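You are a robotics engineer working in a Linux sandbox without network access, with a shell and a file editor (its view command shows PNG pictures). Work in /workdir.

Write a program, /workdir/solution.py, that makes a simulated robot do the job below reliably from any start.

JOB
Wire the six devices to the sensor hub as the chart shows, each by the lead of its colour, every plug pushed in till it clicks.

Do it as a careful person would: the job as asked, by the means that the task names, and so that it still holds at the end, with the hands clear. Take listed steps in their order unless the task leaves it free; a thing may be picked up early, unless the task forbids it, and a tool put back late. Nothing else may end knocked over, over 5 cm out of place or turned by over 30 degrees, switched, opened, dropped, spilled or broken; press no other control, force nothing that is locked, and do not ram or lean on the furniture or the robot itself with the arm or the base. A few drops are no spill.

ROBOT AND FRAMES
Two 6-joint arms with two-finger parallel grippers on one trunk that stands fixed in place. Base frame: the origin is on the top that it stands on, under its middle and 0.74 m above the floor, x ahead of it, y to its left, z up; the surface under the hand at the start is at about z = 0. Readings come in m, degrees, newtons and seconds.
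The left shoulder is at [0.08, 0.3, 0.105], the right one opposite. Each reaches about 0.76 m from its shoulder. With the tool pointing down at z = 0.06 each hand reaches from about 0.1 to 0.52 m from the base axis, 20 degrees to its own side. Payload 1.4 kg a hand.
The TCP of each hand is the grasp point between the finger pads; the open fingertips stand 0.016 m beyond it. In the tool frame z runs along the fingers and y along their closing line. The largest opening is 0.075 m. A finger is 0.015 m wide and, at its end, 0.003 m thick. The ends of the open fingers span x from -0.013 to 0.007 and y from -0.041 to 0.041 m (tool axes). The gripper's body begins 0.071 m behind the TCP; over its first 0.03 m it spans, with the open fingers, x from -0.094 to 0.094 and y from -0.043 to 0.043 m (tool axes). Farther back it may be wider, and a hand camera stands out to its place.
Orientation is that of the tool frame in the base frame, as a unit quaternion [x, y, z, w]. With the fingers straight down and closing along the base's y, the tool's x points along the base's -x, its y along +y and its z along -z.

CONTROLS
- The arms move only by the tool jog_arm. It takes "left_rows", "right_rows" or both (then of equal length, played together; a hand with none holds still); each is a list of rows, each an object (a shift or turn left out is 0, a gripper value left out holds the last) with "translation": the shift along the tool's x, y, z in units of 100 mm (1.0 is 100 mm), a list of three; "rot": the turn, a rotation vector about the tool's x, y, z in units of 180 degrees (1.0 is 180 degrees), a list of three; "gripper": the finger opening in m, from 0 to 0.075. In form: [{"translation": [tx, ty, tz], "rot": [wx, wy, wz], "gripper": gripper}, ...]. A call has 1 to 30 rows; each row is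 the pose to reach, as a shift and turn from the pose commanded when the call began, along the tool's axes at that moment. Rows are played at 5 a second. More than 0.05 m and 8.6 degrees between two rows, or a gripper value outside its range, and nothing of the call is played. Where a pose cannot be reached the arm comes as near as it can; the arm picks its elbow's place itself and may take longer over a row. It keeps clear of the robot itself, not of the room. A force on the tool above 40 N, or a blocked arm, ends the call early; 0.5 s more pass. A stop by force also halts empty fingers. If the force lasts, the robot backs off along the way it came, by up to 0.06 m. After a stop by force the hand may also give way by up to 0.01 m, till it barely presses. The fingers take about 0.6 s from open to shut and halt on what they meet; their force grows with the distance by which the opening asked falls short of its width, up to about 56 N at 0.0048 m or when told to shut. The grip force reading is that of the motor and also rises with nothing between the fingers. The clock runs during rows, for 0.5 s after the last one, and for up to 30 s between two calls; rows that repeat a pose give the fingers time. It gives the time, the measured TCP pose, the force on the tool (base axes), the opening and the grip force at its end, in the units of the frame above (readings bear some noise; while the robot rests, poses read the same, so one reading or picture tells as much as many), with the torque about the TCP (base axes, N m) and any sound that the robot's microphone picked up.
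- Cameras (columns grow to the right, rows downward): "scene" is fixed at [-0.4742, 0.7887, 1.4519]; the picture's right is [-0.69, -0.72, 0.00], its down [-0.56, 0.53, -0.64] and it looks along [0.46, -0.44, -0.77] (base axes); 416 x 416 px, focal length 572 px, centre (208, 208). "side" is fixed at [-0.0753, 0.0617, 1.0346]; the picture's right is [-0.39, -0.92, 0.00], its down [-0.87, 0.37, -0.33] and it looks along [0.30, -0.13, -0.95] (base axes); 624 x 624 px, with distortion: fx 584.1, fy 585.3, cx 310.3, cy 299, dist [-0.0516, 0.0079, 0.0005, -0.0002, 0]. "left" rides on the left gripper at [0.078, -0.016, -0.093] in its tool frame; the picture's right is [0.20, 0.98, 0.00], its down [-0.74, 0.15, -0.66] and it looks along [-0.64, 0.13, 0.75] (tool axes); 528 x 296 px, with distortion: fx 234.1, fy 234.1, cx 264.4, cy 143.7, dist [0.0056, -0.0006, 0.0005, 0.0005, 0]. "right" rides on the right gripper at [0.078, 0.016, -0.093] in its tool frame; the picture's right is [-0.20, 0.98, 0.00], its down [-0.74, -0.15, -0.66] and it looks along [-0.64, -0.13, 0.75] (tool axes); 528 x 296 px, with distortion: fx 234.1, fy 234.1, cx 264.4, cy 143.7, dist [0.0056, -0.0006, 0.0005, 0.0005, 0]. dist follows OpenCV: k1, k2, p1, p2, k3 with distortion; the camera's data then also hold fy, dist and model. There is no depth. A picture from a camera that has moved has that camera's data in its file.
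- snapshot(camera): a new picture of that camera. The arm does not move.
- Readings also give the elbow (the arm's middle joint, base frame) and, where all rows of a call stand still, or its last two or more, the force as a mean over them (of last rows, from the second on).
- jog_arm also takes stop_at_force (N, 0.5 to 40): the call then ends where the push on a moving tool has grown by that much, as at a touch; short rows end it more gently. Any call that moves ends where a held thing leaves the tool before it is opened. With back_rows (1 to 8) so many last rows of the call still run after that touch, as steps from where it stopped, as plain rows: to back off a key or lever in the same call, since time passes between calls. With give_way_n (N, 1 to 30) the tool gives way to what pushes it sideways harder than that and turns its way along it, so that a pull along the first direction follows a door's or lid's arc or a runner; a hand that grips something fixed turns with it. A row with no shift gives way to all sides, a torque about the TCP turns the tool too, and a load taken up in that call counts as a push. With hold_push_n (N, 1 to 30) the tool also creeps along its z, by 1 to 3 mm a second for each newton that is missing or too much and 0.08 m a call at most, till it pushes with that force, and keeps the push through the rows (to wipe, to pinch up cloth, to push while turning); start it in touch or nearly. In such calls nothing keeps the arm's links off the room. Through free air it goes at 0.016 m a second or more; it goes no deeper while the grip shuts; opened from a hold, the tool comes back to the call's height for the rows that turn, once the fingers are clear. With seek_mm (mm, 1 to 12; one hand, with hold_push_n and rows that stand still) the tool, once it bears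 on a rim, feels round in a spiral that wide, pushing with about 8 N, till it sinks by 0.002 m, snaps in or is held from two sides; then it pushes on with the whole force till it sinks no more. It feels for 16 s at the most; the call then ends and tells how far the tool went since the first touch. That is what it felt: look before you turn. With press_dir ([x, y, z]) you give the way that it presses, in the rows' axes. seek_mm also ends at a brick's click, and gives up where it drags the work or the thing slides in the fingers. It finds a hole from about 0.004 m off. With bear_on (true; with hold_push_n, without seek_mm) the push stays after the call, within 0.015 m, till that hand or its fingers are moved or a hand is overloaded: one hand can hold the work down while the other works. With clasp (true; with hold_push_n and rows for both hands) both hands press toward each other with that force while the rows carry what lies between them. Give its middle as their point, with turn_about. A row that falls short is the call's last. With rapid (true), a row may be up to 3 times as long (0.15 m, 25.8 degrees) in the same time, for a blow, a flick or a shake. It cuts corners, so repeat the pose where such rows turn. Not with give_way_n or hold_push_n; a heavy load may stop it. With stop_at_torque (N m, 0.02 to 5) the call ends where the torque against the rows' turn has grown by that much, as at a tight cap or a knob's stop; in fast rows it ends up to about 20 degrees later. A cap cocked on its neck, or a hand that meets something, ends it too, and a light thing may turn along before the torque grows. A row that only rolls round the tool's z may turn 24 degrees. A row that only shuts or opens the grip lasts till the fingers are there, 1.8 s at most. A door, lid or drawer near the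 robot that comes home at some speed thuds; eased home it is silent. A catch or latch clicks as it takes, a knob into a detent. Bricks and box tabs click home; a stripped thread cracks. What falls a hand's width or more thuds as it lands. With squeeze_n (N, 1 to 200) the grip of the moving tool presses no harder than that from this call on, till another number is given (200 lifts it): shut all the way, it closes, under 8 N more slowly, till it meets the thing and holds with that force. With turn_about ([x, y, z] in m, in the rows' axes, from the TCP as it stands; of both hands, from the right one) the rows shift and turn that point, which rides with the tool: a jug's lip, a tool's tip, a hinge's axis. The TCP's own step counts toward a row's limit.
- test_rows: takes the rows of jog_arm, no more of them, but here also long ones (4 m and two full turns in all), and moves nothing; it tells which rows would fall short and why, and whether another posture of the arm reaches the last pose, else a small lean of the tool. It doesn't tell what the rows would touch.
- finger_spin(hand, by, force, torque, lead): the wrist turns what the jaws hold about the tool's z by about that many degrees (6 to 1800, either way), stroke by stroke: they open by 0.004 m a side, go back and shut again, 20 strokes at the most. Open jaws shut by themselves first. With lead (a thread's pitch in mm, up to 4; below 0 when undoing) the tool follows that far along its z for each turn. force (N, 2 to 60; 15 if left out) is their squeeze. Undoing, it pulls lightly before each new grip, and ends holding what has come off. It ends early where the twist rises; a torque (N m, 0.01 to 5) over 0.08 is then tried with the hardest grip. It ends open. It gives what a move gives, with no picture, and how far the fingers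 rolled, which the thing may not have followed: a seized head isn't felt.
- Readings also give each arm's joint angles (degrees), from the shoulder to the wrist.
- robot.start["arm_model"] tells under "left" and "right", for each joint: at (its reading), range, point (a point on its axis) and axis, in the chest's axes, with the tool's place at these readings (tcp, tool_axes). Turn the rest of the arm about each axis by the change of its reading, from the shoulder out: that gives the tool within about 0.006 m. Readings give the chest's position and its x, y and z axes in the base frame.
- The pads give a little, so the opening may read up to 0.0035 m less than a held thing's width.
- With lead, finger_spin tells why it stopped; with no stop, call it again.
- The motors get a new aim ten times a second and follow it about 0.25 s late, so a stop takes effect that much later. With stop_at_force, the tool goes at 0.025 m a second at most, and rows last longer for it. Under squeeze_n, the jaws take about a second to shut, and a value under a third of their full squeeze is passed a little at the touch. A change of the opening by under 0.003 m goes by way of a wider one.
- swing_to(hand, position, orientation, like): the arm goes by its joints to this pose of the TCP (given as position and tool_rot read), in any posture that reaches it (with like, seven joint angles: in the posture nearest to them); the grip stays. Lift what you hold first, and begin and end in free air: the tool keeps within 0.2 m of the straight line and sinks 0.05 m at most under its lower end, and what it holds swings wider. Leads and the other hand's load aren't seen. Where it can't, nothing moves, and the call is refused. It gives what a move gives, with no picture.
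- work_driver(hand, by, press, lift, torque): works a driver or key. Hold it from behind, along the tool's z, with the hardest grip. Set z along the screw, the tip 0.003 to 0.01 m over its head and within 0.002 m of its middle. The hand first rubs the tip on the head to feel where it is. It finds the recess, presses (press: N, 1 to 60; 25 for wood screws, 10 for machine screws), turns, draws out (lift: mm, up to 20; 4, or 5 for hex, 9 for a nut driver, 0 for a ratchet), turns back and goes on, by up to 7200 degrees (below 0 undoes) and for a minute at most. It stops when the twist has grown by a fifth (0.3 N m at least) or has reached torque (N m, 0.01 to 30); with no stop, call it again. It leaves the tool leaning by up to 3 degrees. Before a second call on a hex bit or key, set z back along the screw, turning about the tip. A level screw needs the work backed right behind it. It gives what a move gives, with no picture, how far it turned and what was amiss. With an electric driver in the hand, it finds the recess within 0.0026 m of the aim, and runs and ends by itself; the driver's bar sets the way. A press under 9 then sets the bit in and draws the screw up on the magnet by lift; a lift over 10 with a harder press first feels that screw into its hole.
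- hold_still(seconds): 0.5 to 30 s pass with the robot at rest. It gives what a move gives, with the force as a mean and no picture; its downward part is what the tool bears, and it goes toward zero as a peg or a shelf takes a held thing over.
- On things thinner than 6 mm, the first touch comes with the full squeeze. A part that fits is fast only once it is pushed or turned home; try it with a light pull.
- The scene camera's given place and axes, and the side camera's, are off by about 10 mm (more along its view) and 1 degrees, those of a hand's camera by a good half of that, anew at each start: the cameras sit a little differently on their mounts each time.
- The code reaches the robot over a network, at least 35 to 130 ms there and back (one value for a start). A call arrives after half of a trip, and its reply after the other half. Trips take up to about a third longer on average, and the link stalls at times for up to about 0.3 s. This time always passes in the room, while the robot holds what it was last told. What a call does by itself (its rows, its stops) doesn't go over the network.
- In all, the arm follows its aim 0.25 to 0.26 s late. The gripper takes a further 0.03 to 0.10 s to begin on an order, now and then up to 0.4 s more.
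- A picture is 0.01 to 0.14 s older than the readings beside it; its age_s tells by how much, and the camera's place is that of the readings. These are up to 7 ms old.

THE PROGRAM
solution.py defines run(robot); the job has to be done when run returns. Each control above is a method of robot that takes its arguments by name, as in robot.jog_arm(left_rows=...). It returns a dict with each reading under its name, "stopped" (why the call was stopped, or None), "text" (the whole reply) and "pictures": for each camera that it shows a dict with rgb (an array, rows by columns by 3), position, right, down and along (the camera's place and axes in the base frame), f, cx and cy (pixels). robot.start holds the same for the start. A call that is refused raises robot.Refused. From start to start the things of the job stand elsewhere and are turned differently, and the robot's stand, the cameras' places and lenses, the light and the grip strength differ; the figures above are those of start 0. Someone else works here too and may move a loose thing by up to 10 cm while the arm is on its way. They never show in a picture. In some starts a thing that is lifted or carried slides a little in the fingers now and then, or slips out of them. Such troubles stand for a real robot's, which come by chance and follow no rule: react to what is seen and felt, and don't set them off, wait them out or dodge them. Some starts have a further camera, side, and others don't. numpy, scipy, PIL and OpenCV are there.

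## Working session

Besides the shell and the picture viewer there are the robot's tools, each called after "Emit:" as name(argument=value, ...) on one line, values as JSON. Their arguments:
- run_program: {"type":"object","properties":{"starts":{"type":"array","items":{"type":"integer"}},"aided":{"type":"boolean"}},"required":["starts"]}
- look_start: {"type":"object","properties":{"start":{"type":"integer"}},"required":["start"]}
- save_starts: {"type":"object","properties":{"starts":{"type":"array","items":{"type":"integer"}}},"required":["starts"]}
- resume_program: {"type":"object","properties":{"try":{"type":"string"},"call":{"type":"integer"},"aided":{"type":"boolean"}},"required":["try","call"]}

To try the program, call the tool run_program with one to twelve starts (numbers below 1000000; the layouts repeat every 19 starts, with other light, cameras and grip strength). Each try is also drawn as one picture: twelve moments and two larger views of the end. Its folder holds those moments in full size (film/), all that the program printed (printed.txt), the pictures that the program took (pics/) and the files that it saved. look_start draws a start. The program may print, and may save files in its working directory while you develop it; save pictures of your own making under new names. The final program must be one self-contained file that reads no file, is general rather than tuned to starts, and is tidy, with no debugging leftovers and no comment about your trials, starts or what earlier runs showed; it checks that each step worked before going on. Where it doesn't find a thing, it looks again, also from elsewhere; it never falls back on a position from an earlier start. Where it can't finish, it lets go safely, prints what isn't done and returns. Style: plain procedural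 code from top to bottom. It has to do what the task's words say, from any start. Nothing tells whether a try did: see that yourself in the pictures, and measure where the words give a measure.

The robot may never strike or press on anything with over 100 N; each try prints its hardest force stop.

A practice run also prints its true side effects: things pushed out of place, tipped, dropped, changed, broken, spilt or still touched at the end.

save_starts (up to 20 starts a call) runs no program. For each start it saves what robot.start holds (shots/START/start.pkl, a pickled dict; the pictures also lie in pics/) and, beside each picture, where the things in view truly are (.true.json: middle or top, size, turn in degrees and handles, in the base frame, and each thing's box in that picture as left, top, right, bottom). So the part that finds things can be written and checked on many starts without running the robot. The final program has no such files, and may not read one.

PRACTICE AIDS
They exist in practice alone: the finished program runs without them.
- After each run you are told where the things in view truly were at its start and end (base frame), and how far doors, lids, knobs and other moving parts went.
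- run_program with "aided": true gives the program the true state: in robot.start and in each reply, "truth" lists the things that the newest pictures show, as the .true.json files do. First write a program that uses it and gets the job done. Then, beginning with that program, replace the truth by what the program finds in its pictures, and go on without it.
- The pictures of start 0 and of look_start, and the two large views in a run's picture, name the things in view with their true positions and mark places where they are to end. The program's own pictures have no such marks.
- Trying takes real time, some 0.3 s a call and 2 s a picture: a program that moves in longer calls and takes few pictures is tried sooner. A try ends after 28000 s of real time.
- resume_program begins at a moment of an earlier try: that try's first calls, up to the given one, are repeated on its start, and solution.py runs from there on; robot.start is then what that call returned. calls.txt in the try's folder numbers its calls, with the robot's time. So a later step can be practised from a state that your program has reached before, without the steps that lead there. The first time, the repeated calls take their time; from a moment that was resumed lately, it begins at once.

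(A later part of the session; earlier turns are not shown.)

```bash
cd /workdir && cat src/p1_head.py src/p2_arm.py
```

```text
"""Wire six devices to a sensor hub as the chart behind it shows.

The hand cameras find the sockets, read the chart and find the plugs. Each plug
is gripped from behind as it lies, carried to its socket, lined up by sight and
pushed in till it clicks. Lengths are in metres and poses are 4x4 matrices in
the base frame. A plug's frame has x along its pin; a socket's has x into it.
"""
import itertools

import cv2
import numpy as np
from scipy import ndimage
from scipy.optimize import least_squares, linear_sum_assignment
from scipy.spatial.transform import Rotation

MM = 0.001
DEG = np.pi / 180

# The sockets from left to right: three devices, the hub's six ports, three devices.
SOCKET_PLACES = np.array([374, 284, 194, 105, 63, 21, -21, -63, -105, -194, -284, -374]) * MM
HUB_PORTS = range(3, 9)
DEVICES = (0, 1, 2, 9, 10, 11)
SOCKET_HEIGHT = 35 * MM
# How high the hub, the devices and the last device stand, up to so far from the rail's middle.
RAIL_SPANS, RAIL_TOPS = np.array([140, 320, 450]) * MM, np.array([72, 122, 165, -50]) * MM

# From the rail's middle, how far ahead the chart stands and how far to the right the partition.
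ROOM_AHEAD, ROOM_RIGHT = 0.085, 0.575
# How far the hand keeps from the camera mast, which stands at the origin.
MAST_RADIUS = 0.08

# The two lines of a device's label, from its socket.
LABEL_LINES, LABEL_HALF = np.array([(41, 27), (27, 13)]) * MM, 29 * MM

# The chart leans behind the hub, with a row for each port: a line of the lead's colour and the device's name.
CHART_FOOT, CHART_LEAN = (0.09, 0, 0.045), 20 * DEG
CHART_ROWS = np.linspace(0.195, 0.018, 6)
CHART_LINES, CHART_NAMES = (0.15, -0.02), (-0.015, -0.205)

# Viewpoints for either arm: back from the rail, out from its middle, height, yaw, tilt and roll.
SURVEY_VIEWS = [(0.17, 0.05, 0.16, 0, 55, 0), (0.10, 0.0, 0.075, 0, 39, -20), (0.15, 0.14, 0.075, 30, 39, 0),
                (0.10, 0.22, 0.075, 0, 39, 0), (0.12, 0.34, 0.075, -25, 39, 0),
                (0.15, 0.35, 0.14, 0, 5, 0), (0.15, 0.11, 0.14, 0, 5, 0)]
CHART_VIEWS = [(0.13, 0.11, 0.2, 0, 55, 0), (0.10, 0.29, 0.09, 0, 45, 0), (0.12, 0.02, 0.18, 0, 50, 0),
               (0.10, 0.38, 0.09, 0, 45, 0), (0.10, 0.19, 0.09, 0, 45, 0)]
# Views across the table, as (out from the middle, yaw), that show what lies back near the arms.
REAR_VIEWS = [(0.4, 90), (0.24, 90), (0.3, -90), (0.1, -90)]

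# A plug as cylinders (from, to, radius) along its axis, measured from its middle.
PLUG_SLEEVE = np.array([[-35, -25, 2.1], [-25, -21.3, 3.0], [-21.3, -17.6, 3.6],
                        [-17.6, -14, 4.15], [-14, 7.5, 7.0]]) * MM
PLUG_METAL = np.array([[7.5, 16, 6.9], [16, 24.5, 2.4]]) * MM
CABLE_ROOM = np.array([[-60, -36, 4.5]]) * MM
OWN_CABLE = np.array([[-45, -25, 4], [-90, -45, 8]]) * MM
PLUG_RADIUS, PLUG_FOOT, PIN_END, PIN_DEPTH = 7 * MM, 15 * MM, 25 * MM, 9 * MM
# How far a plug may be taken from its seated twin with the cable still slack.
TETHER = 0.34
# How far the hand lags once a cable pulls on it, and how far apart a lead's ends are taken to draw it out.
TUG, STRETCH = 0.011, 0.58

# How far a plug may be from a guess: along, aside, up, yaw and dip.
LYING_SPREAD = np.array([15 * MM, 15 * MM, 1 * MM, 30 * DEG, 2 * DEG])
HOVER_SPREAD = np.array([10 * MM, 10 * MM, 0, 10 * DEG, 8 * DEG])
GRIPPED_SPREAD = np.array([0, 0, 1.5 * MM, 0, 2 * DEG])
CARRIED_SPREAD = np.array([0, 0, 2 * MM, 0, 0])

# Hue (degrees) and saturation of the leads. Grey is told by its bluish cast.
HUES = {'orange': (25, 0.80), 'yellow': (50, 0.76), 'green': (132, 0.60),
        'blue': (223, 0.73), 'purple': (268, 0.59)}
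COLOURS = (*HUES, 'grey')

# A finger as cross-sections in tool axes: z, least x, greatest x, thickness.
FINGER = np.array([[16, -4, 7, 3], [-5, -19, 7, 7], [-44, -48, 8, 25], [-58, -65, 9, 29]]) * MM
FINGERTIP = np.array([6, 1.7, 15.3]) * MM
FINGER_ENDS = np.array([[7, 0, 16], [-4, 0, 16]]) * MM
GRIPPER_BODY = np.array([[x, y, z] for x in (-94, 9) for y in (-43, 43) for z in (-71, -101)]) * MM
CAMERA_BODY = np.array([[100, y, z] for y in (-38, 38) for z in (-72, -114)]) * MM
WRIST = np.array([[x, y, -240] for x in (-50, 50) for y in (-50, 50)]) * MM
PAD = np.array([1.2, 0, 10.5]) * MM
GRIP_TILT, GRIP_BACK = 39, 5.5 * MM
WIDE, NARROW, SLIM = 0.075, 0.025, 0.022
TIP_CLEARANCE, HOVER, LOW = 1.2 * MM, 50 * MM, 0.085

# Where the fingers may come down along a plug, how wide, and how much clutter that is worth.
# From ahead they slide back to the plug. From behind they take it by its tail, to lay it down in the clear.
ENTRIES = [(0, NARROW, 0), (-0.017, 0.016, 18), (-0.03, 0.014, 20), (-0.045, 0.016, 28), (-0.065, 0.025, 50),
           (0.026, 0.012, 35), (0.042, 0.003, 42)]
# Grips as (yaw, tilt), the first being the one that can plug in.
GRIPS = [(0, GRIP_TILT), (0, 20), (0, 5), (180, 5), (180, 20), (180, GRIP_TILT)]

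# Where the pin is aimed from a socket's middle, try by try, as it tends to slide down when it meets the face.
AIMS = np.array([(0, 1), (0, -2.5), (0, 5.5), (3.5, 1), (-3.5, 1), (0, -7)]) * MM
# How much more the hand leans back, jam by jam.
LEANS = np.array([0, 5, 8]) * DEG
# The stages of a push: newtons, and how far the pin must have gone in before.
PUSHES = [(9, 0), (16, 0), (19, 5.5 * MM), (22, 7 * MM)]

# After how many setbacks in a row a lead's seated end is moved, and after how many attempts the job is given up.
RETHINK, PATIENCE = 7, 120

# The joints, from the shoulder out: play through friction, and stiffness in N m / rad.
JOINT_PLAY = np.array([0.06, 0.13, 0.15, 0.45, 0.45, 0.48]) * DEG
JOINT_STIFFNESS = np.array([300, 300, 300, 11, 11, 11])
ARM_ERRORS = 22


# ---------------------------------------------------------------- geometry

def turned(vector):
    return cv2.Rodrigues(np.asarray(vector, float))[0]


def pose(position=(0, 0, 0), axes=np.eye(3)):
    result = np.eye(4)
    result[:3, :3], result[:3, 3] = axes, position
    return result


def nudged(start, twist):
    return pose(start[:3, 3] + twist[:3], turned(twist[3:]) @ start[:3, :3])


def twist_between(start, end):
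    turn = Rotation.from_matrix(end[:3, :3] @ start[:3, :3].T).as_rotvec()
    return np.r_[end[:3, 3] - start[:3, 3], turn]


def placed(frame, points):
    return np.asarray(points) @ frame[:3, :3].T + frame[:3, 3]


def attitude(yaw=0, tilt=0, roll=0):
    """Tool axes for fingers that point down, then lean ahead by tilt (all in degrees)."""
    lean = Rotation.from_euler('ZXY', [yaw, roll, -tilt], degrees=True).as_matrix()
    return lean @ np.diag([-1.0, 1.0, -1.0])


def yaw_of(frame):
    return np.arctan2(frame[1, 0], frame[0, 0])


def level(position, yaw):
    return pose(position, turned([0, 0, yaw]))


# ---------------------------------------------------------------- the arms

def make_arm(start, name):
    model = start['arm_model'][name]
    joints = [i for i, axis in enumerate(model['axis']) if any(axis)]
    chest = pose(start['chest position'], np.array(start['chest axes']).T)
    axes = np.array(model['axis'])[joints] @ chest[:3, :3].T
    tool_axes = Rotation.from_matrix(np.array(model['tool_axes']).T).as_matrix()
    arm = {'name': name, 'side': 1 if name == 'left' else -1,
           'axes': axes / np.linalg.norm(axes, axis=1, keepdims=True),
           'points': placed(chest, np.array(model['point'])[joints]),
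           'zero': np.array(model['at'])[joints] * DEG,
           'range': np.array(model['range'])[joints].T * DEG,
           'tool': chest @ pose(model['tcp'], tool_axes), 'joints': joints,
           'errors': np.zeros(ARM_ERRORS), 'sag': np.zeros(6), 'way': np.zeros(6),
           'opening': WIDE, 'lift': 0, 'cramped': False}
    take_readings(arm, start)
    arm['aim'] = arm['command'] = arm['now']
    picture = start['pictures'][name]
    arm['mount'] = np.linalg.inv(read_pose(arm, start)) @ picture_pose(picture)
    arm['unmount'] = np.linalg.inv(arm['mount'])
    arm['lens'] = make_lens(picture)
    return arm


def read_pose(arm, reply):
    axes = Rotation.from_quat(reply[arm['name'] + '_tool_rot']).as_matrix()
    return pose(reply[arm['name'] + '_position'], axes)


def take_readings(arm, reply):
    """Note the finger gap, the force and the joint angles, refined by the finer reading of the pose."""
    angles = np.array(reply[arm['name'] + '_joint angles'])[arm['joints']] * DEG
    tool, jacobian = chain(arm, angles)
    finer = np.linalg.lstsq(jacobian, twist_between(tool, read_pose(arm, reply)), rcond=0.01)[0]
    arm['now'], arm['gap'] = angles + finer, reply[arm['name'] + '_finger_gap']
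    arm['force'] = np.array(reply[arm['name'] + '_ft_force'])


def chain(arm, angles):
    """The tool's pose as the motors read it, and its Jacobian."""
    frame, axes, points = np.eye(4), np.zeros((6, 3)), np.zeros((6, 3))
    for i, angle in enumerate(angles - arm['zero']):
        axis, point = arm['axes'][i], arm['points'][i]
        axes[i], points[i] = frame[:3, :3] @ axis, placed(frame, point)
        turn = turned(axis * angle)
        frame = frame @ pose(point - turn @ point, turn)
    tool = frame @ arm['tool']
    return tool, np.vstack([np.cross(axes, tool[:3, 3] - points).T, axes.T])


def error_twists(tool, jacobian):
    """How each unknown error of an arm, at its likely size, displaces the tool."""
    load = -jacobian[2, 1:5] / (0.3, 0.3, 0.1, 0.1)
    twists = np.zeros((6, ARM_ERRORS))
    twists[:, :6] = jacobian * 2 * DEG
    twists[:, 6:10] = jacobian[:, 1:5] * load * DEG
    twists[:3, 10:16] = np.hstack([np.eye(3) * 10 * MM, tool[:3, :3] * 6 * MM])
    twists[3:, 16:22] = np.hstack([np.eye(3) * 0.7 * DEG, tool[:3, :3] * 1.5 * DEG])
    return twists


def true_chain(arm, angles):
    """Where the tool really is at these joint readings, and its Jacobian."""
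    tool, jacobian = chain(arm, angles)
    return nudged(tool, error_twists(tool, jacobian) @ arm['errors']), jacobian


def hand_pose(arm):
    return true_chain(arm, arm['now'])[0]


def solve(arm, goal, angles):
    """Joint angles near the given ones that bring the tool to goal, or None."""
    low, high = arm['range'][0] + 2 * DEG, arm['range'][1] - 2 * DEG
    for _ in range(30):
        tool, jacobian = true_chain(arm, angles)
        miss = twist_between(tool, goal)
        if np.abs(miss[:3]).max() < 0.05 * MM and np.abs(miss[3:]).max() < 0.02 * DEG:
            return angles
        step = np.linalg.solve(jacobian.T @ jacobian + 1e-5 * np.eye(6), jacobian.T @ miss)
        angles = np.clip(angles + step * min(1, 0.4 / np.abs(step).max()), low, high)
    return None


def strain(arm, goal):
    """Near 0 for a pose in the middle of all joint ranges, 1 at a limit, inf out of reach."""
    ahead, aside, up = (goal @ arm['mount'])[:3, 3] - arm['points'][1]
    if (goal[0, 3] < 0.08 or np.linalg.norm(goal[:2, 3] - arm['points'][0, :2]) < 0.14
            or (np.hypot(ahead, aside) < 0.088 and up < 0.06) or (ahead < 0.055 and abs(aside) < 0.15 and up < -0.035)):
        return np.inf
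    angles = solve(arm, goal, arm['zero'])
    if angles is None:
        return np.inf
    low, high = arm['range']
    return np.max(((2 * angles - low - high) / (high - low)) ** 2)


def trace(arm, goals, pace):
    """Joint angles for each row of a path by straight lines through goals, or None."""
    angles, path = arm['aim'], []
    start = true_chain(arm, angles)[0]
    for goal in goals:
        twist = twist_between(start, goal)
        count = 1 + int(max(np.linalg.norm(twist[:3]) / pace, np.linalg.norm(twist[3:]) / (6 * DEG)))
        for row in range(1, count + 1):
            angles = solve(arm, nudged(start, twist * row / count), angles)
            if angles is None:
                return None
            path.append(angles)
        start = goal
    return path


def start_afresh(arm):
    """Follow the robot, which has dropped its command and holds the arm where it is."""
    arm['aim'] = arm['command'] = arm['now']


def listen(job, reply):
    """Note the sounds: a snap as a plug clicks home, a pop as one comes out."""
    sounds = str(reply.get('heard', ''))
    job['heard'] += ' ' + sounds
    job['pops'] += sounds.count('pop')


def play(job, arm, commands):
    """Send joint commands to the arm as jog rows. False if the robot ended the call early."""
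    for first in range(0, len(commands), 30):
        start, rows = chain(arm, arm['command'])[0], []
        for command in commands[first:first + 30]:
            twist = twist_between(start, chain(arm, command)[0]).reshape(2, 3) @ start[:3, :3]
            rows.append({'translation': list(twist[0] * 10), 'rot': list(twist[1] / np.pi),
                         'gripper': arm['opening']})
        try:
            reply = job['robot'].jog_arm(**{arm['name'] + '_rows': rows})
        except job['robot'].Refused:
            dbg('note', s='REFUSED')
            arm['aim'] = arm['command'] - arm['sag']
            return False
        take_readings(arm, reply)
        listen(job, reply)
        arm['command'], arm['cramped'] = command, 'out of reach' in reply['text']
        if reply['stopped'] or arm['cramped']:
            dbg('stopped', why=reply['stopped'], text=reply['text'][-600:])
            start_afresh(arm)
            return False
    return True


def get_clear(job, arm):
    """Back away from the robot's body or a joint's end, toward the middle of the arm's reach."""
    now = hand_pose(arm)
    twist = twist_between(now, pose([0.35, arm['side'] * 0.28, max(now[2, 3], 0.05)], attitude(tilt=25)))
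    twist /= max(1, np.linalg.norm(twist[:3]) / 0.035, np.linalg.norm(twist[3:]) / (10 * DEG))
    path = trace(arm, [nudged(now, twist)], 0.015)
    if path is not None and play(job, arm, [angles + arm['sag'] for angles in path]):
        arm['aim'] = path[-1]


def move(job, arm, goals, pace=0.03, rest=3, touching=False):
    """Take the tool through goals, leading each joint by its play. False if it didn't get there."""
    path = trace(arm, goals, pace)
    if path is None:
        dbg('no path', goal=goals[-1])
        return False
    commands, before = [], arm['now']
    for angles in path:
        arm['way'] = np.where(np.abs(angles - before) > 0.03 * DEG, np.sign(angles - before), arm['way'])
        commands.append(angles + arm['sag'] + arm['way'] * JOINT_PLAY)
        before = angles
    if not play(job, arm, commands + commands[-1:] * rest):
        if arm['cramped']:
            get_clear(job, arm)
        return False
    arm['aim'] = path[-1]
    dbg('move', arm=arm['name'], goal=goals[-1], off=twist_between(goals[-1], hand_pose(arm)), rest=rest, touching=touching)
    off = np.linalg.norm(twist_between(goals[-1], hand_pose(arm))[:3])
    unloaded = np.linalg.norm(arm['force']) < 6
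    if off > 0.03 and unloaded:
        dbg('note', s='RESYNC')
        start_afresh(arm)
    elif rest >= 2 and not touching:
        # What is more than sag comes from the robot having changed its command unannounced.
        short, limit = arm['sag'] + arm['aim'] - arm['now'], 0.5 * DEG + 3 * JOINT_PLAY
        arm['sag'] = np.clip(short, -limit, limit)
        arm['command'] = arm['command'] - unloaded * (short - arm['sag'])
    return off < (0.03 if touching else 0.015)


def settle(job, arm, goal, within=1.0 * MM, pace=0.015, tries=4):
    """Move to goal and correct till the pads are that close to their place across the plug."""
    for _ in range(tries):
        if not move(job, arm, [goal], pace, rest=2):
            return False
        miss = (placed(hand_pose(arm), PAD) - placed(goal, PAD)) @ goal[:3, :3]
        if max(abs(miss[1]), np.hypot(miss[0], miss[2]) / 1.5) < within:
            break
    return True


def set_fingers(job, arm, opening):
    arm['opening'] = opening
    return play(job, arm, [arm['command']] * 2)


def lean_on(job, arm, goal, point, force):
    """Bend the soft joints about goal so that the tool's point pushes with force, and keeps its attitude."""
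    angles = solve(arm, goal, arm['aim'])
    arm['aim'] = arm['aim'] if angles is None else angles
    tool, jacobian = true_chain(arm, arm['aim'])
    torques = jacobian.T @ np.r_[force, np.cross(tool[:3, :3] @ point, force)]
    change = arm['aim'] + arm['sag'] + torques / JOINT_STIFFNESS - arm['command']
    count = 1 + int(np.linalg.norm(change) / (2.5 * DEG))
    return play(job, arm, [arm['command'] + change * min(row / count, 1) for row in range(1, count + 2)])


def keeps_pushing(job, arm):
    """Whether a hard push still holds. The robot may drop one unannounced between two calls."""
    before = np.linalg.norm(arm['force'])
    if play(job, arm, [arm['command']]) and (before < 15 or np.linalg.norm(arm['force']) > before / 2):
        return True
    dbg('note', s='GAVE')
    start_afresh(arm)
    return False


def finger_corners(gap, side):
    """The corners of a finger's cross-sections in tool axes."""
    return np.array([[[x, side * (gap / 2 + y), z] for x in (back, front) for y in (0, thickness)]
                     for z, back, front, thickness in FINGER])


def route(job, arm, goal):
    """Poses that lead to goal by way of the free air above the leads and before the rail."""
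    def aloft(frame):
        x, y, z = frame[:3, 3]
        return pose([min(x, job['rail'][0] - 0.06), y, max(z, LOW)], frame[:3, :3])

    start = true_chain(arm, arm['aim'])[0]
    twist = twist_between(start, goal)
    if np.linalg.norm(twist[:3]) < 0.05 and np.linalg.norm(twist[3:]) < 12 * DEG:
        return [goal]
    goals = [aloft(start), aloft(goal), goal]
    if trace(arm, goals, 0.03) is None:
        goals.insert(1, pose([0.32, arm['side'] * 0.22, 0.15], attitude(tilt=25)))
    return goals


def travel(job, arm, goal, pace=0.03, rest=3):
    return move(job, arm, route(job, arm, goal), pace, rest)


def carry(job, arm, colour, goals):
    """Take the plug in the hand through goals step by step, feeling whether its cable holds the soft wrist back.

    If it does, the hand goes back the way it came. Each such tug makes it bear a little more the next time.
    """
    steps = [true_chain(arm, angles)[0] for angles in [arm['aim'], *(trace(arm, goals, 0.02) or [])]]
    usual = np.clip((steps[0] - hand_pose(arm))[:3, 3], -0.012, 0.012)
    for k, step in enumerate(steps[1:], 1):
        move(job, arm, [step], rest=0, touching=True)
        lag = (step - hand_pose(arm))[:3, 3]
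        dbg('lag', k=k, lag=lag, usual=usual, at=step[:3, 3])
        if min(np.linalg.norm(lag), np.linalg.norm(lag - usual)) > TUG * (1 + job['tugs'][colour] / 3):
            dbg('note', s='TUG%d/%d' % (k, len(steps) - 1))
            job['tugs'][colour] += 1
            move(job, arm, steps[k - 1::-1], rest=0, touching=True)
            return False
    return len(steps) > 1


def park(job, arm):
    return travel(job, arm, pose([0.27, arm['side'] * 0.38, 0.2], attitude(tilt=15)), pace=0.04, rest=0)
```

```bash
cd /workdir && sed -n 1,400p src/p6_job.py
```

```text
# ---------------------------------------------------------------- looking round

def take_turn(job, arm):
    """Get the other arm out of this one's way."""
    if job['working'] not in (None, arm['name']):
        park(job, job['arms'][job['working']])
    job['working'] = arm['name']


def look_from(job, arm, viewpoint):
    """Add the view from a viewpoint to the views of the rail and the chart, if the arm gets there."""
    back, aside, z, yaw, tilt, roll = viewpoint
    side = arm['side']
    goal = pose([job['rail'][0] - back, job['rail'][1] + side * aside, z], attitude(side * yaw, tilt, side * roll))
    take_turn(job, arm)
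    if strain(arm, goal) < 1 and travel(job, arm, goal, pace=0.04):
        job['views'].append(look(job, arm))
        sight_sockets(job, job['views'][-1])


def bend_of(plug):
    """Roughly where the lead that lies behind a loose plug turns round."""
    return placed(plug, [-0.2, 0, 0])


def note_plugs(job, view, wanted=None):
    """Update where the loose plugs lie by a view from above. Gives those of the wanted colour as (pose, miss)."""
    result = []
    for colour, known in job['loose'].items():
        fits = find_plugs(job, view, colour)[:len(known)] if known else []
        seen = [plug for plug, miss in fits if miss < 0.2]
        if seen and colour not in job['bends']:
            job['bends'][colour] = np.mean([bend_of(plug) for plug in seen], 0)
            known[:] = [seen[0].copy() for _ in known]
        if seen:
            gaps = np.array([[(plug - other)[:3, 3] for other in known] for plug in seen])
            for i, k in zip(*linear_sum_assignment((gaps ** 2).sum(2))):
                known[k] = seen[i]
        if colour == wanted:
            dbg('search', colour=colour, plugs=fits)
            result = [fit for fit in fits if fit[1] < 0.2] or fits[:1]
    return result


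def survey(job, arm):
    """Find the rail, calibrate the arm and its camera on it, and note where the leads lie."""
    take_turn(job, arm)
    for x, y, z in ((0.28, 0.10, 0.16), (0.26, 0.02, 0.13), (0.25, 0.18, 0.2), (0.32, 0.06, 0.14)):
        if move(job, arm, [pose([x, arm['side'] * y, z], attitude(tilt=35))], pace=0.04):
            view = look(job, arm)
            if sight_sockets(job, view, afresh=True):
                job['views'].append(view)
                break
    else:
        return False
    for viewpoint in SURVEY_VIEWS:
        look_from(job, arm, viewpoint)
    views = [view for view in job['views'] if view['arm'] is arm]
    if not find_fingertips(arm, views):
        return False
    calibrate(job)
    for view in views:
        view['hand'] = hand_mask(arm, view['gap'])
    for view in views[-2:]:
        note_plugs(job, study(job, view))
    return True


def look_down(job, x, y, yaw=0):
    """A view from above on a spot of the table, by whichever arm gets there, or None."""
    def cost(option):
        arm, goal = option
        return -goal[0, 3], max(strain(arm, goal), 0.65), arm['name'] != job['working']

    x, y = np.clip(x - 0.02, 0.22, job['rail'][0] - 0.07), max(y, job['rail'][1] + 0.1 - ROOM_RIGHT)
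    goals = [pose([x - back, y, 0.135], attitude(yaw, 5)) for back in (0, 0.03)]
    for arm, goal in sorted(itertools.product(job['arms'].values(), goals), key=cost):
        if strain(arm, goal) < 0.95:
            take_turn(job, arm)
            arm['opening'] = WIDE
            if travel(job, arm, goal, pace=0.04):
                view = look(job, arm)
                sight_sockets(job, view)
                return study(job, view)
    return None


def search(job, colour, start):
    """Look down on a lead, first about start: (view, its loose plugs).

    Once a poor sighting has misled, it looks everywhere for a better one.
    """
    x, y = job['rail'][:2]
    sweep = [(x - back, y + aside, 0) for back in (0.05, 0.19) for aside in np.linspace(-0.47, 0.55, 7)]
    sweep += [(0.26, side * aside, side * yaw) for side in (1, -1) for aside, yaw in REAR_VIEWS]
    least, best = np.inf, (None, [])
    for spot in [start] + sorted(sweep, key=lambda spot: np.linalg.norm(spot[:2] - start)):
        view = look_down(job, *spot)
        fits = note_plugs(job, view, colour) if view else []
        if fits and fits[0][1] < least:
            least, best = fits[0][1], (view, [plug for plug, _ in fits])
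        if least < (0.2 if 'misled' in job['tried'][colour] else 1):
            break
    return best


# ---------------------------------------------------------------- picking up

def clearance(job, tool, gap):
    """How far the hand at this pose stays from the hub, the devices, seated plugs and what stands round the table."""
    fingers = [finger_corners(gap, side).reshape(-1, 3) for side in (1, -1)]
    points = placed(tool, np.vstack([*fingers, GRIPPER_BODY, CAMERA_BODY, WRIST]))
    ahead, aside, z = (points - [*job['rail'][:2], 0]).T
    top = RAIL_TOPS[np.searchsorted(RAIL_SPANS, np.abs(aside))]
    beside = (np.abs(aside[:, None] - SOCKET_PLACES[list(job['filled'])]) < 0.016).any(1) & (z < 0.06)
    return np.min([np.maximum(-ahead - 0.036 * beside, z - top), ROOM_AHEAD - ahead, ROOM_RIGHT + aside,
                   np.hypot(*points[:, :2].T) - MAST_RADIUS])


def has_room(job, arm, tool, limit=0.95):
    """Whether the arm can come down to a pose, clear of the rail, its own body and its joints' ends."""
    return (clearance(job, tool, NARROW) > 3 * MM
            and all(strain(arm, pose([0, 0, up]) @ tool) < limit for up in (0, LOW)))


def gripping_pose(plug, yaw=0, tilt=GRIP_TILT, along=0):
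    """Where the tool grips a plug, from behind unless yaw is 180, with its fingertips just off the table."""
    axes = attitude(yaw, tilt)
    tool = plug @ pose([along - GRIP_BACK, 0, 0] - axes @ PAD, axes)
    return pose([0, 0, max(0, TIP_CLEARANCE - placed(tool, FINGER_ENDS)[:, 2].min())]) @ tool


def usual_hold():
    """The pose in tool axes of a plug that is gripped as it should be."""
    plug = pose([0, 0, PLUG_RADIUS])
    return np.linalg.inv(gripping_pose(plug)) @ plug


def clutter(views, poses, colour, along, opening):
    """How much of other cables and plugs is where the fingers would come down.

    The views are one from above and one from behind, each with the plug's pose in it.
    """
    half = opening / MM / 2 + 4
    grid = np.mgrid[-9:9.1:2, -half:half + 0.1:2, 3:44:2].reshape(3, -1).T * MM
    grid[:, 0] += along - GRIP_BACK - 0.3 * grid[:, 2] * (grid[:, 0] < 0)
    shown = []
    for view, plug in zip(views, poses):
        points, origin = placed(level([*plug[:2, 3], 0], yaw_of(plug)), grid), view['eye'][:3, 3]
        pixels = project(view['arm']['lens'], view['eye'], points)[None]
        rays = (points - origin) / np.linalg.norm(points - origin, axis=1, keepdims=True)
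        own = {'grey': outline_distance(rays, origin, plug, PLUG_METAL) < 2.5 * MM}
        own[colour] = outline_distance(rays, origin, plug, np.vstack([PLUG_SLEEVE, PLUG_METAL, OWN_CABLE])) < 2.5 * MM
        seen = []
        for other in COLOURS:
            if view is views[0]:
                shade = view['maps'][other] * (view['table'] if other == 'grey' else ~view['hand'])
            else:
                shade = np.maximum(view['maps'][other], view['hand'])
            seen.append(sample(shade.astype(np.float32), pixels)[0] * (1 - own.get(other, 0)) > 0.6)
        shown.append(seen)
    return np.all(shown, 0).any(0).sum()


def choose_grip(job, colour, plug, socket):
    """How to take a plug: (arm, grip, where along it there is room, whether it can go straight to the socket)."""
    for along in sorted({min(entry[0], 0) for entry in ENTRIES}, reverse=True):
        options = []
        for arm, grip in itertools.product(job['arms'].values(), GRIPS):
            tool = gripping_pose(plug, *grip, along)
            if has_room(job, arm, tool):
                onward = best_roll(job, arm, socket, np.linalg.inv(tool) @ plug)[1] if grip == GRIPS[0] else 2
                cost = (strain(arm, tool) + min(onward, 2) + grip[0] / 180 + 0.2 * (arm['side'] * (socket - 5.5) > 0)
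                        + job['tried'][colour].count((arm['name'], grip)))
                options.append((cost, arm, grip, along, onward < 1.1))
        if options:
            return min(options, key=lambda option: option[0])[1:]
    return None


def choose_entry(job, arm, views, poses, colour, grip, foremost):
    """Where along a plug the fingers come down, and how wide, so as to catch no other cable."""
    costs = {}
    for along, opening, bother in ENTRIES:
        if along == foremost or (min(along, 0) <= foremost and has_room(job, arm, gripping_pose(poses[0], *grip, along))):
            costs[along, opening] = (bother + clutter(views, poses, colour, along, opening)
                                     + 45 * job['tried'][colour].count(along)
                                     + 8 * (along < 0) * len(job['laid'][colour]))
    entry = min(costs, key=costs.get)
    dbg('note', s='E' + ','.join('%d' % cost for cost in costs.values()) + '>%.0f' % (entry[0] / MM))
    job['tried'][colour].append(entry[0])
    return entry


def held_pose(job, view, colour, held, spread):
    """The pose in tool axes of the plug in the hand, corrected by a view if that shows it well."""
    tool = study(job, view)['eye'] @ np.linalg.inv(view['arm']['mount'])
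    plug, miss = fit_plug([view], colour, tool @ held, spread)
    dbg('held', colour=colour, plug=plug, miss=miss, held=np.linalg.inv(tool) @ plug, guess=held, carried=spread is CARRIED_SPREAD)
    return np.linalg.inv(tool) @ plug if miss < 0.12 and colour != 'grey' else held


def is_snagged(view, colour, held):
    """Whether another cable runs between the fingers, so that no line across the plug's back is all its own colour."""
    aside, up = np.meshgrid(np.arange(-4.5, 4.6, 0.5) * MM, np.arange(-2, 8.1, 0.5) * MM)
    points = placed(held, np.dstack([np.full_like(up, PLUG_SLEEVE[-1, 0]), aside, up]))
    own = ~view['vivid'] if colour == 'grey' else view['maps'][colour] > 0.3
    lines = sample(own.astype(np.float32), project(view['arm']['lens'], view['arm']['mount'], points)) > 0.5
    return np.sort(lines.mean(1))[-3:].mean() < 0.83


def holding(arm):
    return 0.011 < arm['gap'] < 0.0145


def pinching(arm):
    return arm['opening'] == 0 and 0.001 < arm['gap'] < 0.0145


def refined(plug, near):
    """A lying plug by two fits. The one from above knows its place along, the near one the rest."""
    pitch = np.arcsin(near[2, 0]) + 2 * DEG
    pitch *= abs(pitch) > 6 * DEG
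    flat = level([*near[:2, 3], PLUG_RADIUS + PLUG_FOOT * abs(pitch)], yaw_of(near))
    return flat @ pose([(plug - flat)[:3, 3] @ flat[:3, 0], 0, 0], turned([0, -pitch, 0]))


def close_on(job, arm, plug, grip, along, opening):
    """Come down at along from a plug's middle, slide back to the middle if ahead of it, and shut the fingers."""
    entry, goal = gripping_pose(plug, *grip, along), gripping_pose(plug, *grip, min(along, 0))
    arm['opening'] = opening
    if not move(job, arm, [pose([0, 0, HOVER]) @ entry, pose([0, 0, 9 * MM]) @ entry], pace=0.012, rest=2):
        return
    if along > 0:
        move(job, arm, [pose([0, 0, 2 * MM]) @ entry], pace=0.005, rest=0, touching=True)
        set_fingers(job, arm, NARROW)
        move(job, arm, [pose([0, 0, 3 * MM]) @ goal], pace=0.006, rest=2)
    opening = arm['opening']
    for lift in arm['lift'] + np.arange(3) * 1.5 * MM:
        move(job, arm, [pose([0, 0, lift]) @ goal], pace=0.005, rest=1, touching=True)
        if np.linalg.norm((hand_pose(arm) - goal)[:3, 3]) > 7 * MM or set_fingers(job, arm, 0):
            return
        arm['opening'], arm['lift'] = opening, min(arm['lift'] + 0.75 * MM, 1.5 * MM)


def slide(job, arm, way):
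    """Slide what is held along the table, as far as there is room, to get it from under what lies on it.

    False if the hand is held back, as by a seated plug's cable between the fingers.
    """
    start = hand_pose(arm)
    dbg('note', s='drag')
    for length in np.arange(8, 41, 8) * MM:
        goal = pose(way * length + [0, 0, 4 * MM]) @ start
        if length > 0.02 and not has_room(job, arm, goal):
            break
        move(job, arm, [goal], pace=0.008, rest=1, touching=True)
        dbg('note', s='%.0f' % ((goal - hand_pose(arm))[:3, 3] @ way / MM))
        if (goal - hand_pose(arm))[:3, 3] @ way > 8 * MM:
            move(job, arm, [hand_pose(arm)], rest=0, touching=True)
            return False
    return True


def pick_up(job, arm, colour, plug, grip, foremost):
    """Grip a lying plug and lift it: (its pose in tool axes, whether that is fit for plugging in), or None."""
    take_turn(job, arm)
    arm['opening'] = NARROW
    if not travel(job, arm, pose([0, 0, HOVER]) @ gripping_pose(plug, *grip, foremost)):
        job['tried'][colour].append((arm['name'], grip))
        return None
    view, result = study(job, look(job, arm)), None
    near, miss = fit_plug([view], colour, level([*plug[:2, 3], PLUG_RADIUS], yaw_of(plug)), HOVER_SPREAD)
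    dbg('hover', colour=colour, plug=near, miss=miss, guess=plug)
    if 0.5 < miss < np.inf or (miss < 0.2 and np.linalg.norm((near - plug)[:3, 3]) > 0.018):
        job['tried'][colour].append('misled')
        if job['tried'][colour].count('misled') < 3:
            return None
    views, poses = (job['overview'], view), (plug, near if miss < 0.3 else plug)
    along, opening = choose_entry(job, arm, views, poses, colour, grip, foremost)
    plug = refined(plug, near) if miss < 0.12 else plug
    close_on(job, arm, plug, grip, along, opening)
    held = np.linalg.inv(gripping_pose(plug, *grip, min(along, 0))) @ plug
    if holding(arm) and along >= 0:
        held[[0, 2], 3] = (np.linalg.inv(hand_pose(arm)) @ plug)[[0, 2], 3]
        view = look(job, arm)
        askew = miss < 0.3 and abs(np.arcsin(near[2, 0]) + 2 * DEG) > 8 * DEG
        result = held_pose(job, view, colour, held, GRIPPED_SPREAD), not askew or len(job['laid'][colour]) > 2
        if grip[0] == 0 and is_snagged(view, colour, result[0]) and job['tried'][colour].count('snagged') < 4:
            dbg('note', s='SNAGGED')
            job['tried'][colour].append('snagged')
            result = None
    elif pinching(arm) and along < 0 and slide(job, arm, -level([0, 0, 0], yaw_of(plug))[:3, 0]):
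        result = held, False
    dbg('grip', gap=arm['gap'], ok=result is not None, held=result and result[0], arm=arm['name'], colour=colour)
    if result is not None and carry(job, arm, colour, [pose([0, 0, HOVER]) @ hand_pose(arm)]):
        return result
    if pinching(arm):
        home = socket_points(job['rail'])[list(job['wiring'][colour]), 1].mean()
        slide(job, arm, np.array([0.2, np.sign(home - plug[1, 3]), 0]))
    set_fingers(job, arm, NARROW)
    move(job, arm, [pose([0, 0, HOVER]) @ hand_pose(arm)], pace=0.015, rest=0)
    return None


# ---------------------------------------------------------------- laying down

def below(job, socket, plug):
    """Near 1 if a plug lies right below a socket, where it is hard to get at once that is filled."""
    ahead, aside = (placed(plug, [[-0.02, 0, 0], [0, 0, 0]]) - socket_points(job['rail'])[socket])[:, :2].T
    return (np.exp(-(aside / 0.04) ** 2) * np.clip((ahead + 0.11) / 0.05, 0, 1)).max()


def strewn(view, colour, spots):
    """For each spot, the share of its ground that a view from above shows covered by other leads."""
    others = np.max([view['maps'][other] * view['table'] for other in COLOURS if other != colour], 0) > 0.5
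    ground = np.mgrid[-70:21:3, -15:16:3, 0:21:20].reshape(3, -1).T * MM
    pixels = project(view['arm']['lens'], view['eye'], np.array([placed(spot, ground) for spot in spots]))
    return sample(others.astype(np.float32), pixels).mean(1)


def spot_below(job, arm, held):
    """The spot on the table below the plug in the hand, or as little farther from the rail as leaves room."""
    now = hand_pose(arm) @ held
    spots = [level([now[0, 3] - back, now[1, 3], PLUG_RADIUS + 2 * MM], yaw_of(now)) for back in np.arange(0, 0.1, 0.01)]
    return max(spots, key=lambda spot: min(clearance(job, spot @ np.linalg.inv(held), NARROW), 3 * MM))


def choose_spot(job, arm, colour, held, socket):
    """A spot near the plug in the hand that is free and stays so, where an arm can take it up for its socket."""
    def cost(spot):
        taut = max(np.linalg.norm(spot[:3, 3] - seats[twin]) - 0.27, 0) if twin in job['filled'] else 0
        return (sum(weight * covers(course, spot) for weight, course in courses)
                + 2 * max(below(job, other, spot) for other in range(len(seats)) if other != socket)
                + 3 * np.linalg.norm((spot - now)[:2, 3]) + abs(spot[1, 3] - seats[socket, 1])
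                + 20 * taut + 0.6 * abs(yaw_of(spot)))

    def is_handy(spot):
        turns = [spot @ level([0, 0, 0], yaw * DEG) for yaw in (-20, 0, 20)]
        return any(all(has_room(job, taker, gripping_pose(turn), 0.9) for turn in turns) for taker in takers)

    now, twin, seats = hand_pose(arm) @ held, sum(job['wiring'][colour]) - socket, socket_points(job['rail'])
    courses = [(weight, cable_course(job, other, moves)) for other in COLOURS if other != colour
               for weight, moves in ((0.5, moves_of(job, other)), (0.25, []))]
    courses += [(1, plug[None, :2, 3]) for plug in sum(job['loose'].values(), job['laid'][colour])]
    courses += [(1.5, np.linspace(seats[twin, :2], seats[twin, :2] - [0.2, 0], 20))]
    takers = [taker for taker in job['arms'].values() if best_roll(job, taker, socket, usual_hold())[1] < 1.1]
    spots = [level([job['rail'][0] - back, now[1, 3] + aside, PLUG_RADIUS + 2 * MM], yaw_of(now) * turn)
             for back in (0.07, 0.09, 0.11, 0.135, 0.16, 0.2) for aside in np.arange(-0.26, 0.261, 0.02)
             for turn in (0, 0.5, 1)]
    costs = np.minimum(15 * strewn(job['overview'], colour, spots), 2) + [cost(spot) for spot in spots]
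    fallback = None
    for k in np.argsort(costs)[:250]:
        if abs(spots[k][1, 3] - job['rail'][1]) < 0.5 and has_room(job, arm, spots[k] @ np.linalg.inv(held), 0.88):
            if is_handy(spots[k]):
                return spots[k]
            fallback = spots[k] if fallback is None else fallback
    return spot_below(job, arm, held) if fallback is None else fallback


def put_down(job, arm, colour, held, socket):
    """Lay the plug in the hand on the table, coming forward so that its cable trails behind it. Gives its pose."""
    spot = choose_spot(job, arm, colour, held, socket)
    goal = spot @ np.linalg.inv(held)
    behind = pose(-0.04 * spot[:3, 0]) @ goal
    behind = behind if has_room(job, arm, behind) else goal
    high = pose([0, 0, 0.13 if abs(yaw_of(spot) - yaw_of(hand_pose(arm) @ held)) > 25 * DEG else HOVER]) @ behind
    high = high if strain(arm, high) < 0.95 else pose([0, 0, HOVER]) @ behind
    if not carry(job, arm, colour, [*route(job, arm, high), pose([0, 0, 0.025]) @ behind, pose([0, 0, 5 * MM]) @ goal]):
        goal = spot_below(job, arm, held) @ np.linalg.inv(held)
        move(job, arm, [pose([0, 0, 0.03]) @ goal], pace=0.012, rest=0, touching=True)
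    move(job, arm, [goal], pace=0.012, rest=1, touching=True)
    dbg('note', s='down(%.0f,%.0f,%.0f,%.0f)' % (*(hand_pose(arm) @ held)[:3, 3] / MM, yaw_of(spot) / DEG))
    set_fingers(job, arm, NARROW)
    place = hand_pose(arm) @ held
    move(job, arm, [pose([0, 0, HOVER]) @ hand_pose(arm)], pace=0.02, rest=0)
    job['laid'][colour].append(place)
    job['tried'][colour] = []
    return place


# ---------------------------------------------------------------- plugging in

def plugging_pose(job, socket, held, roll, depth, shift=(0, 0)):
    """Where the tool holds the pin's end that deep in a socket."""
    frame = socket_frame(job, socket) @ pose([depth - PIN_END, *shift], turned([roll * DEG, 0, 0]))
    return frame @ np.linalg.inv(held)


def best_roll(job, arm, socket, held):
    """The roll about the plug's axis that suits the arm best at a socket, and what it costs."""
    costs = {roll: strain(arm, plugging_pose(job, socket, held, roll, PIN_DEPTH + 0.02)) + abs(roll) / 150
             for roll in range(-30, 31, 10)}
    roll = min(costs, key=costs.get)
    return roll, costs[roll]


def arch(job, arm, twin, lane):
    """Poses that take the plug in the hand to y = lane so high that its cable, fast in socket twin, is off the table."""
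    start, anchor = hand_pose(arm)[:3, 3], socket_points(job['rail'])[twin] + [-0.02, 0, 0.01]
```

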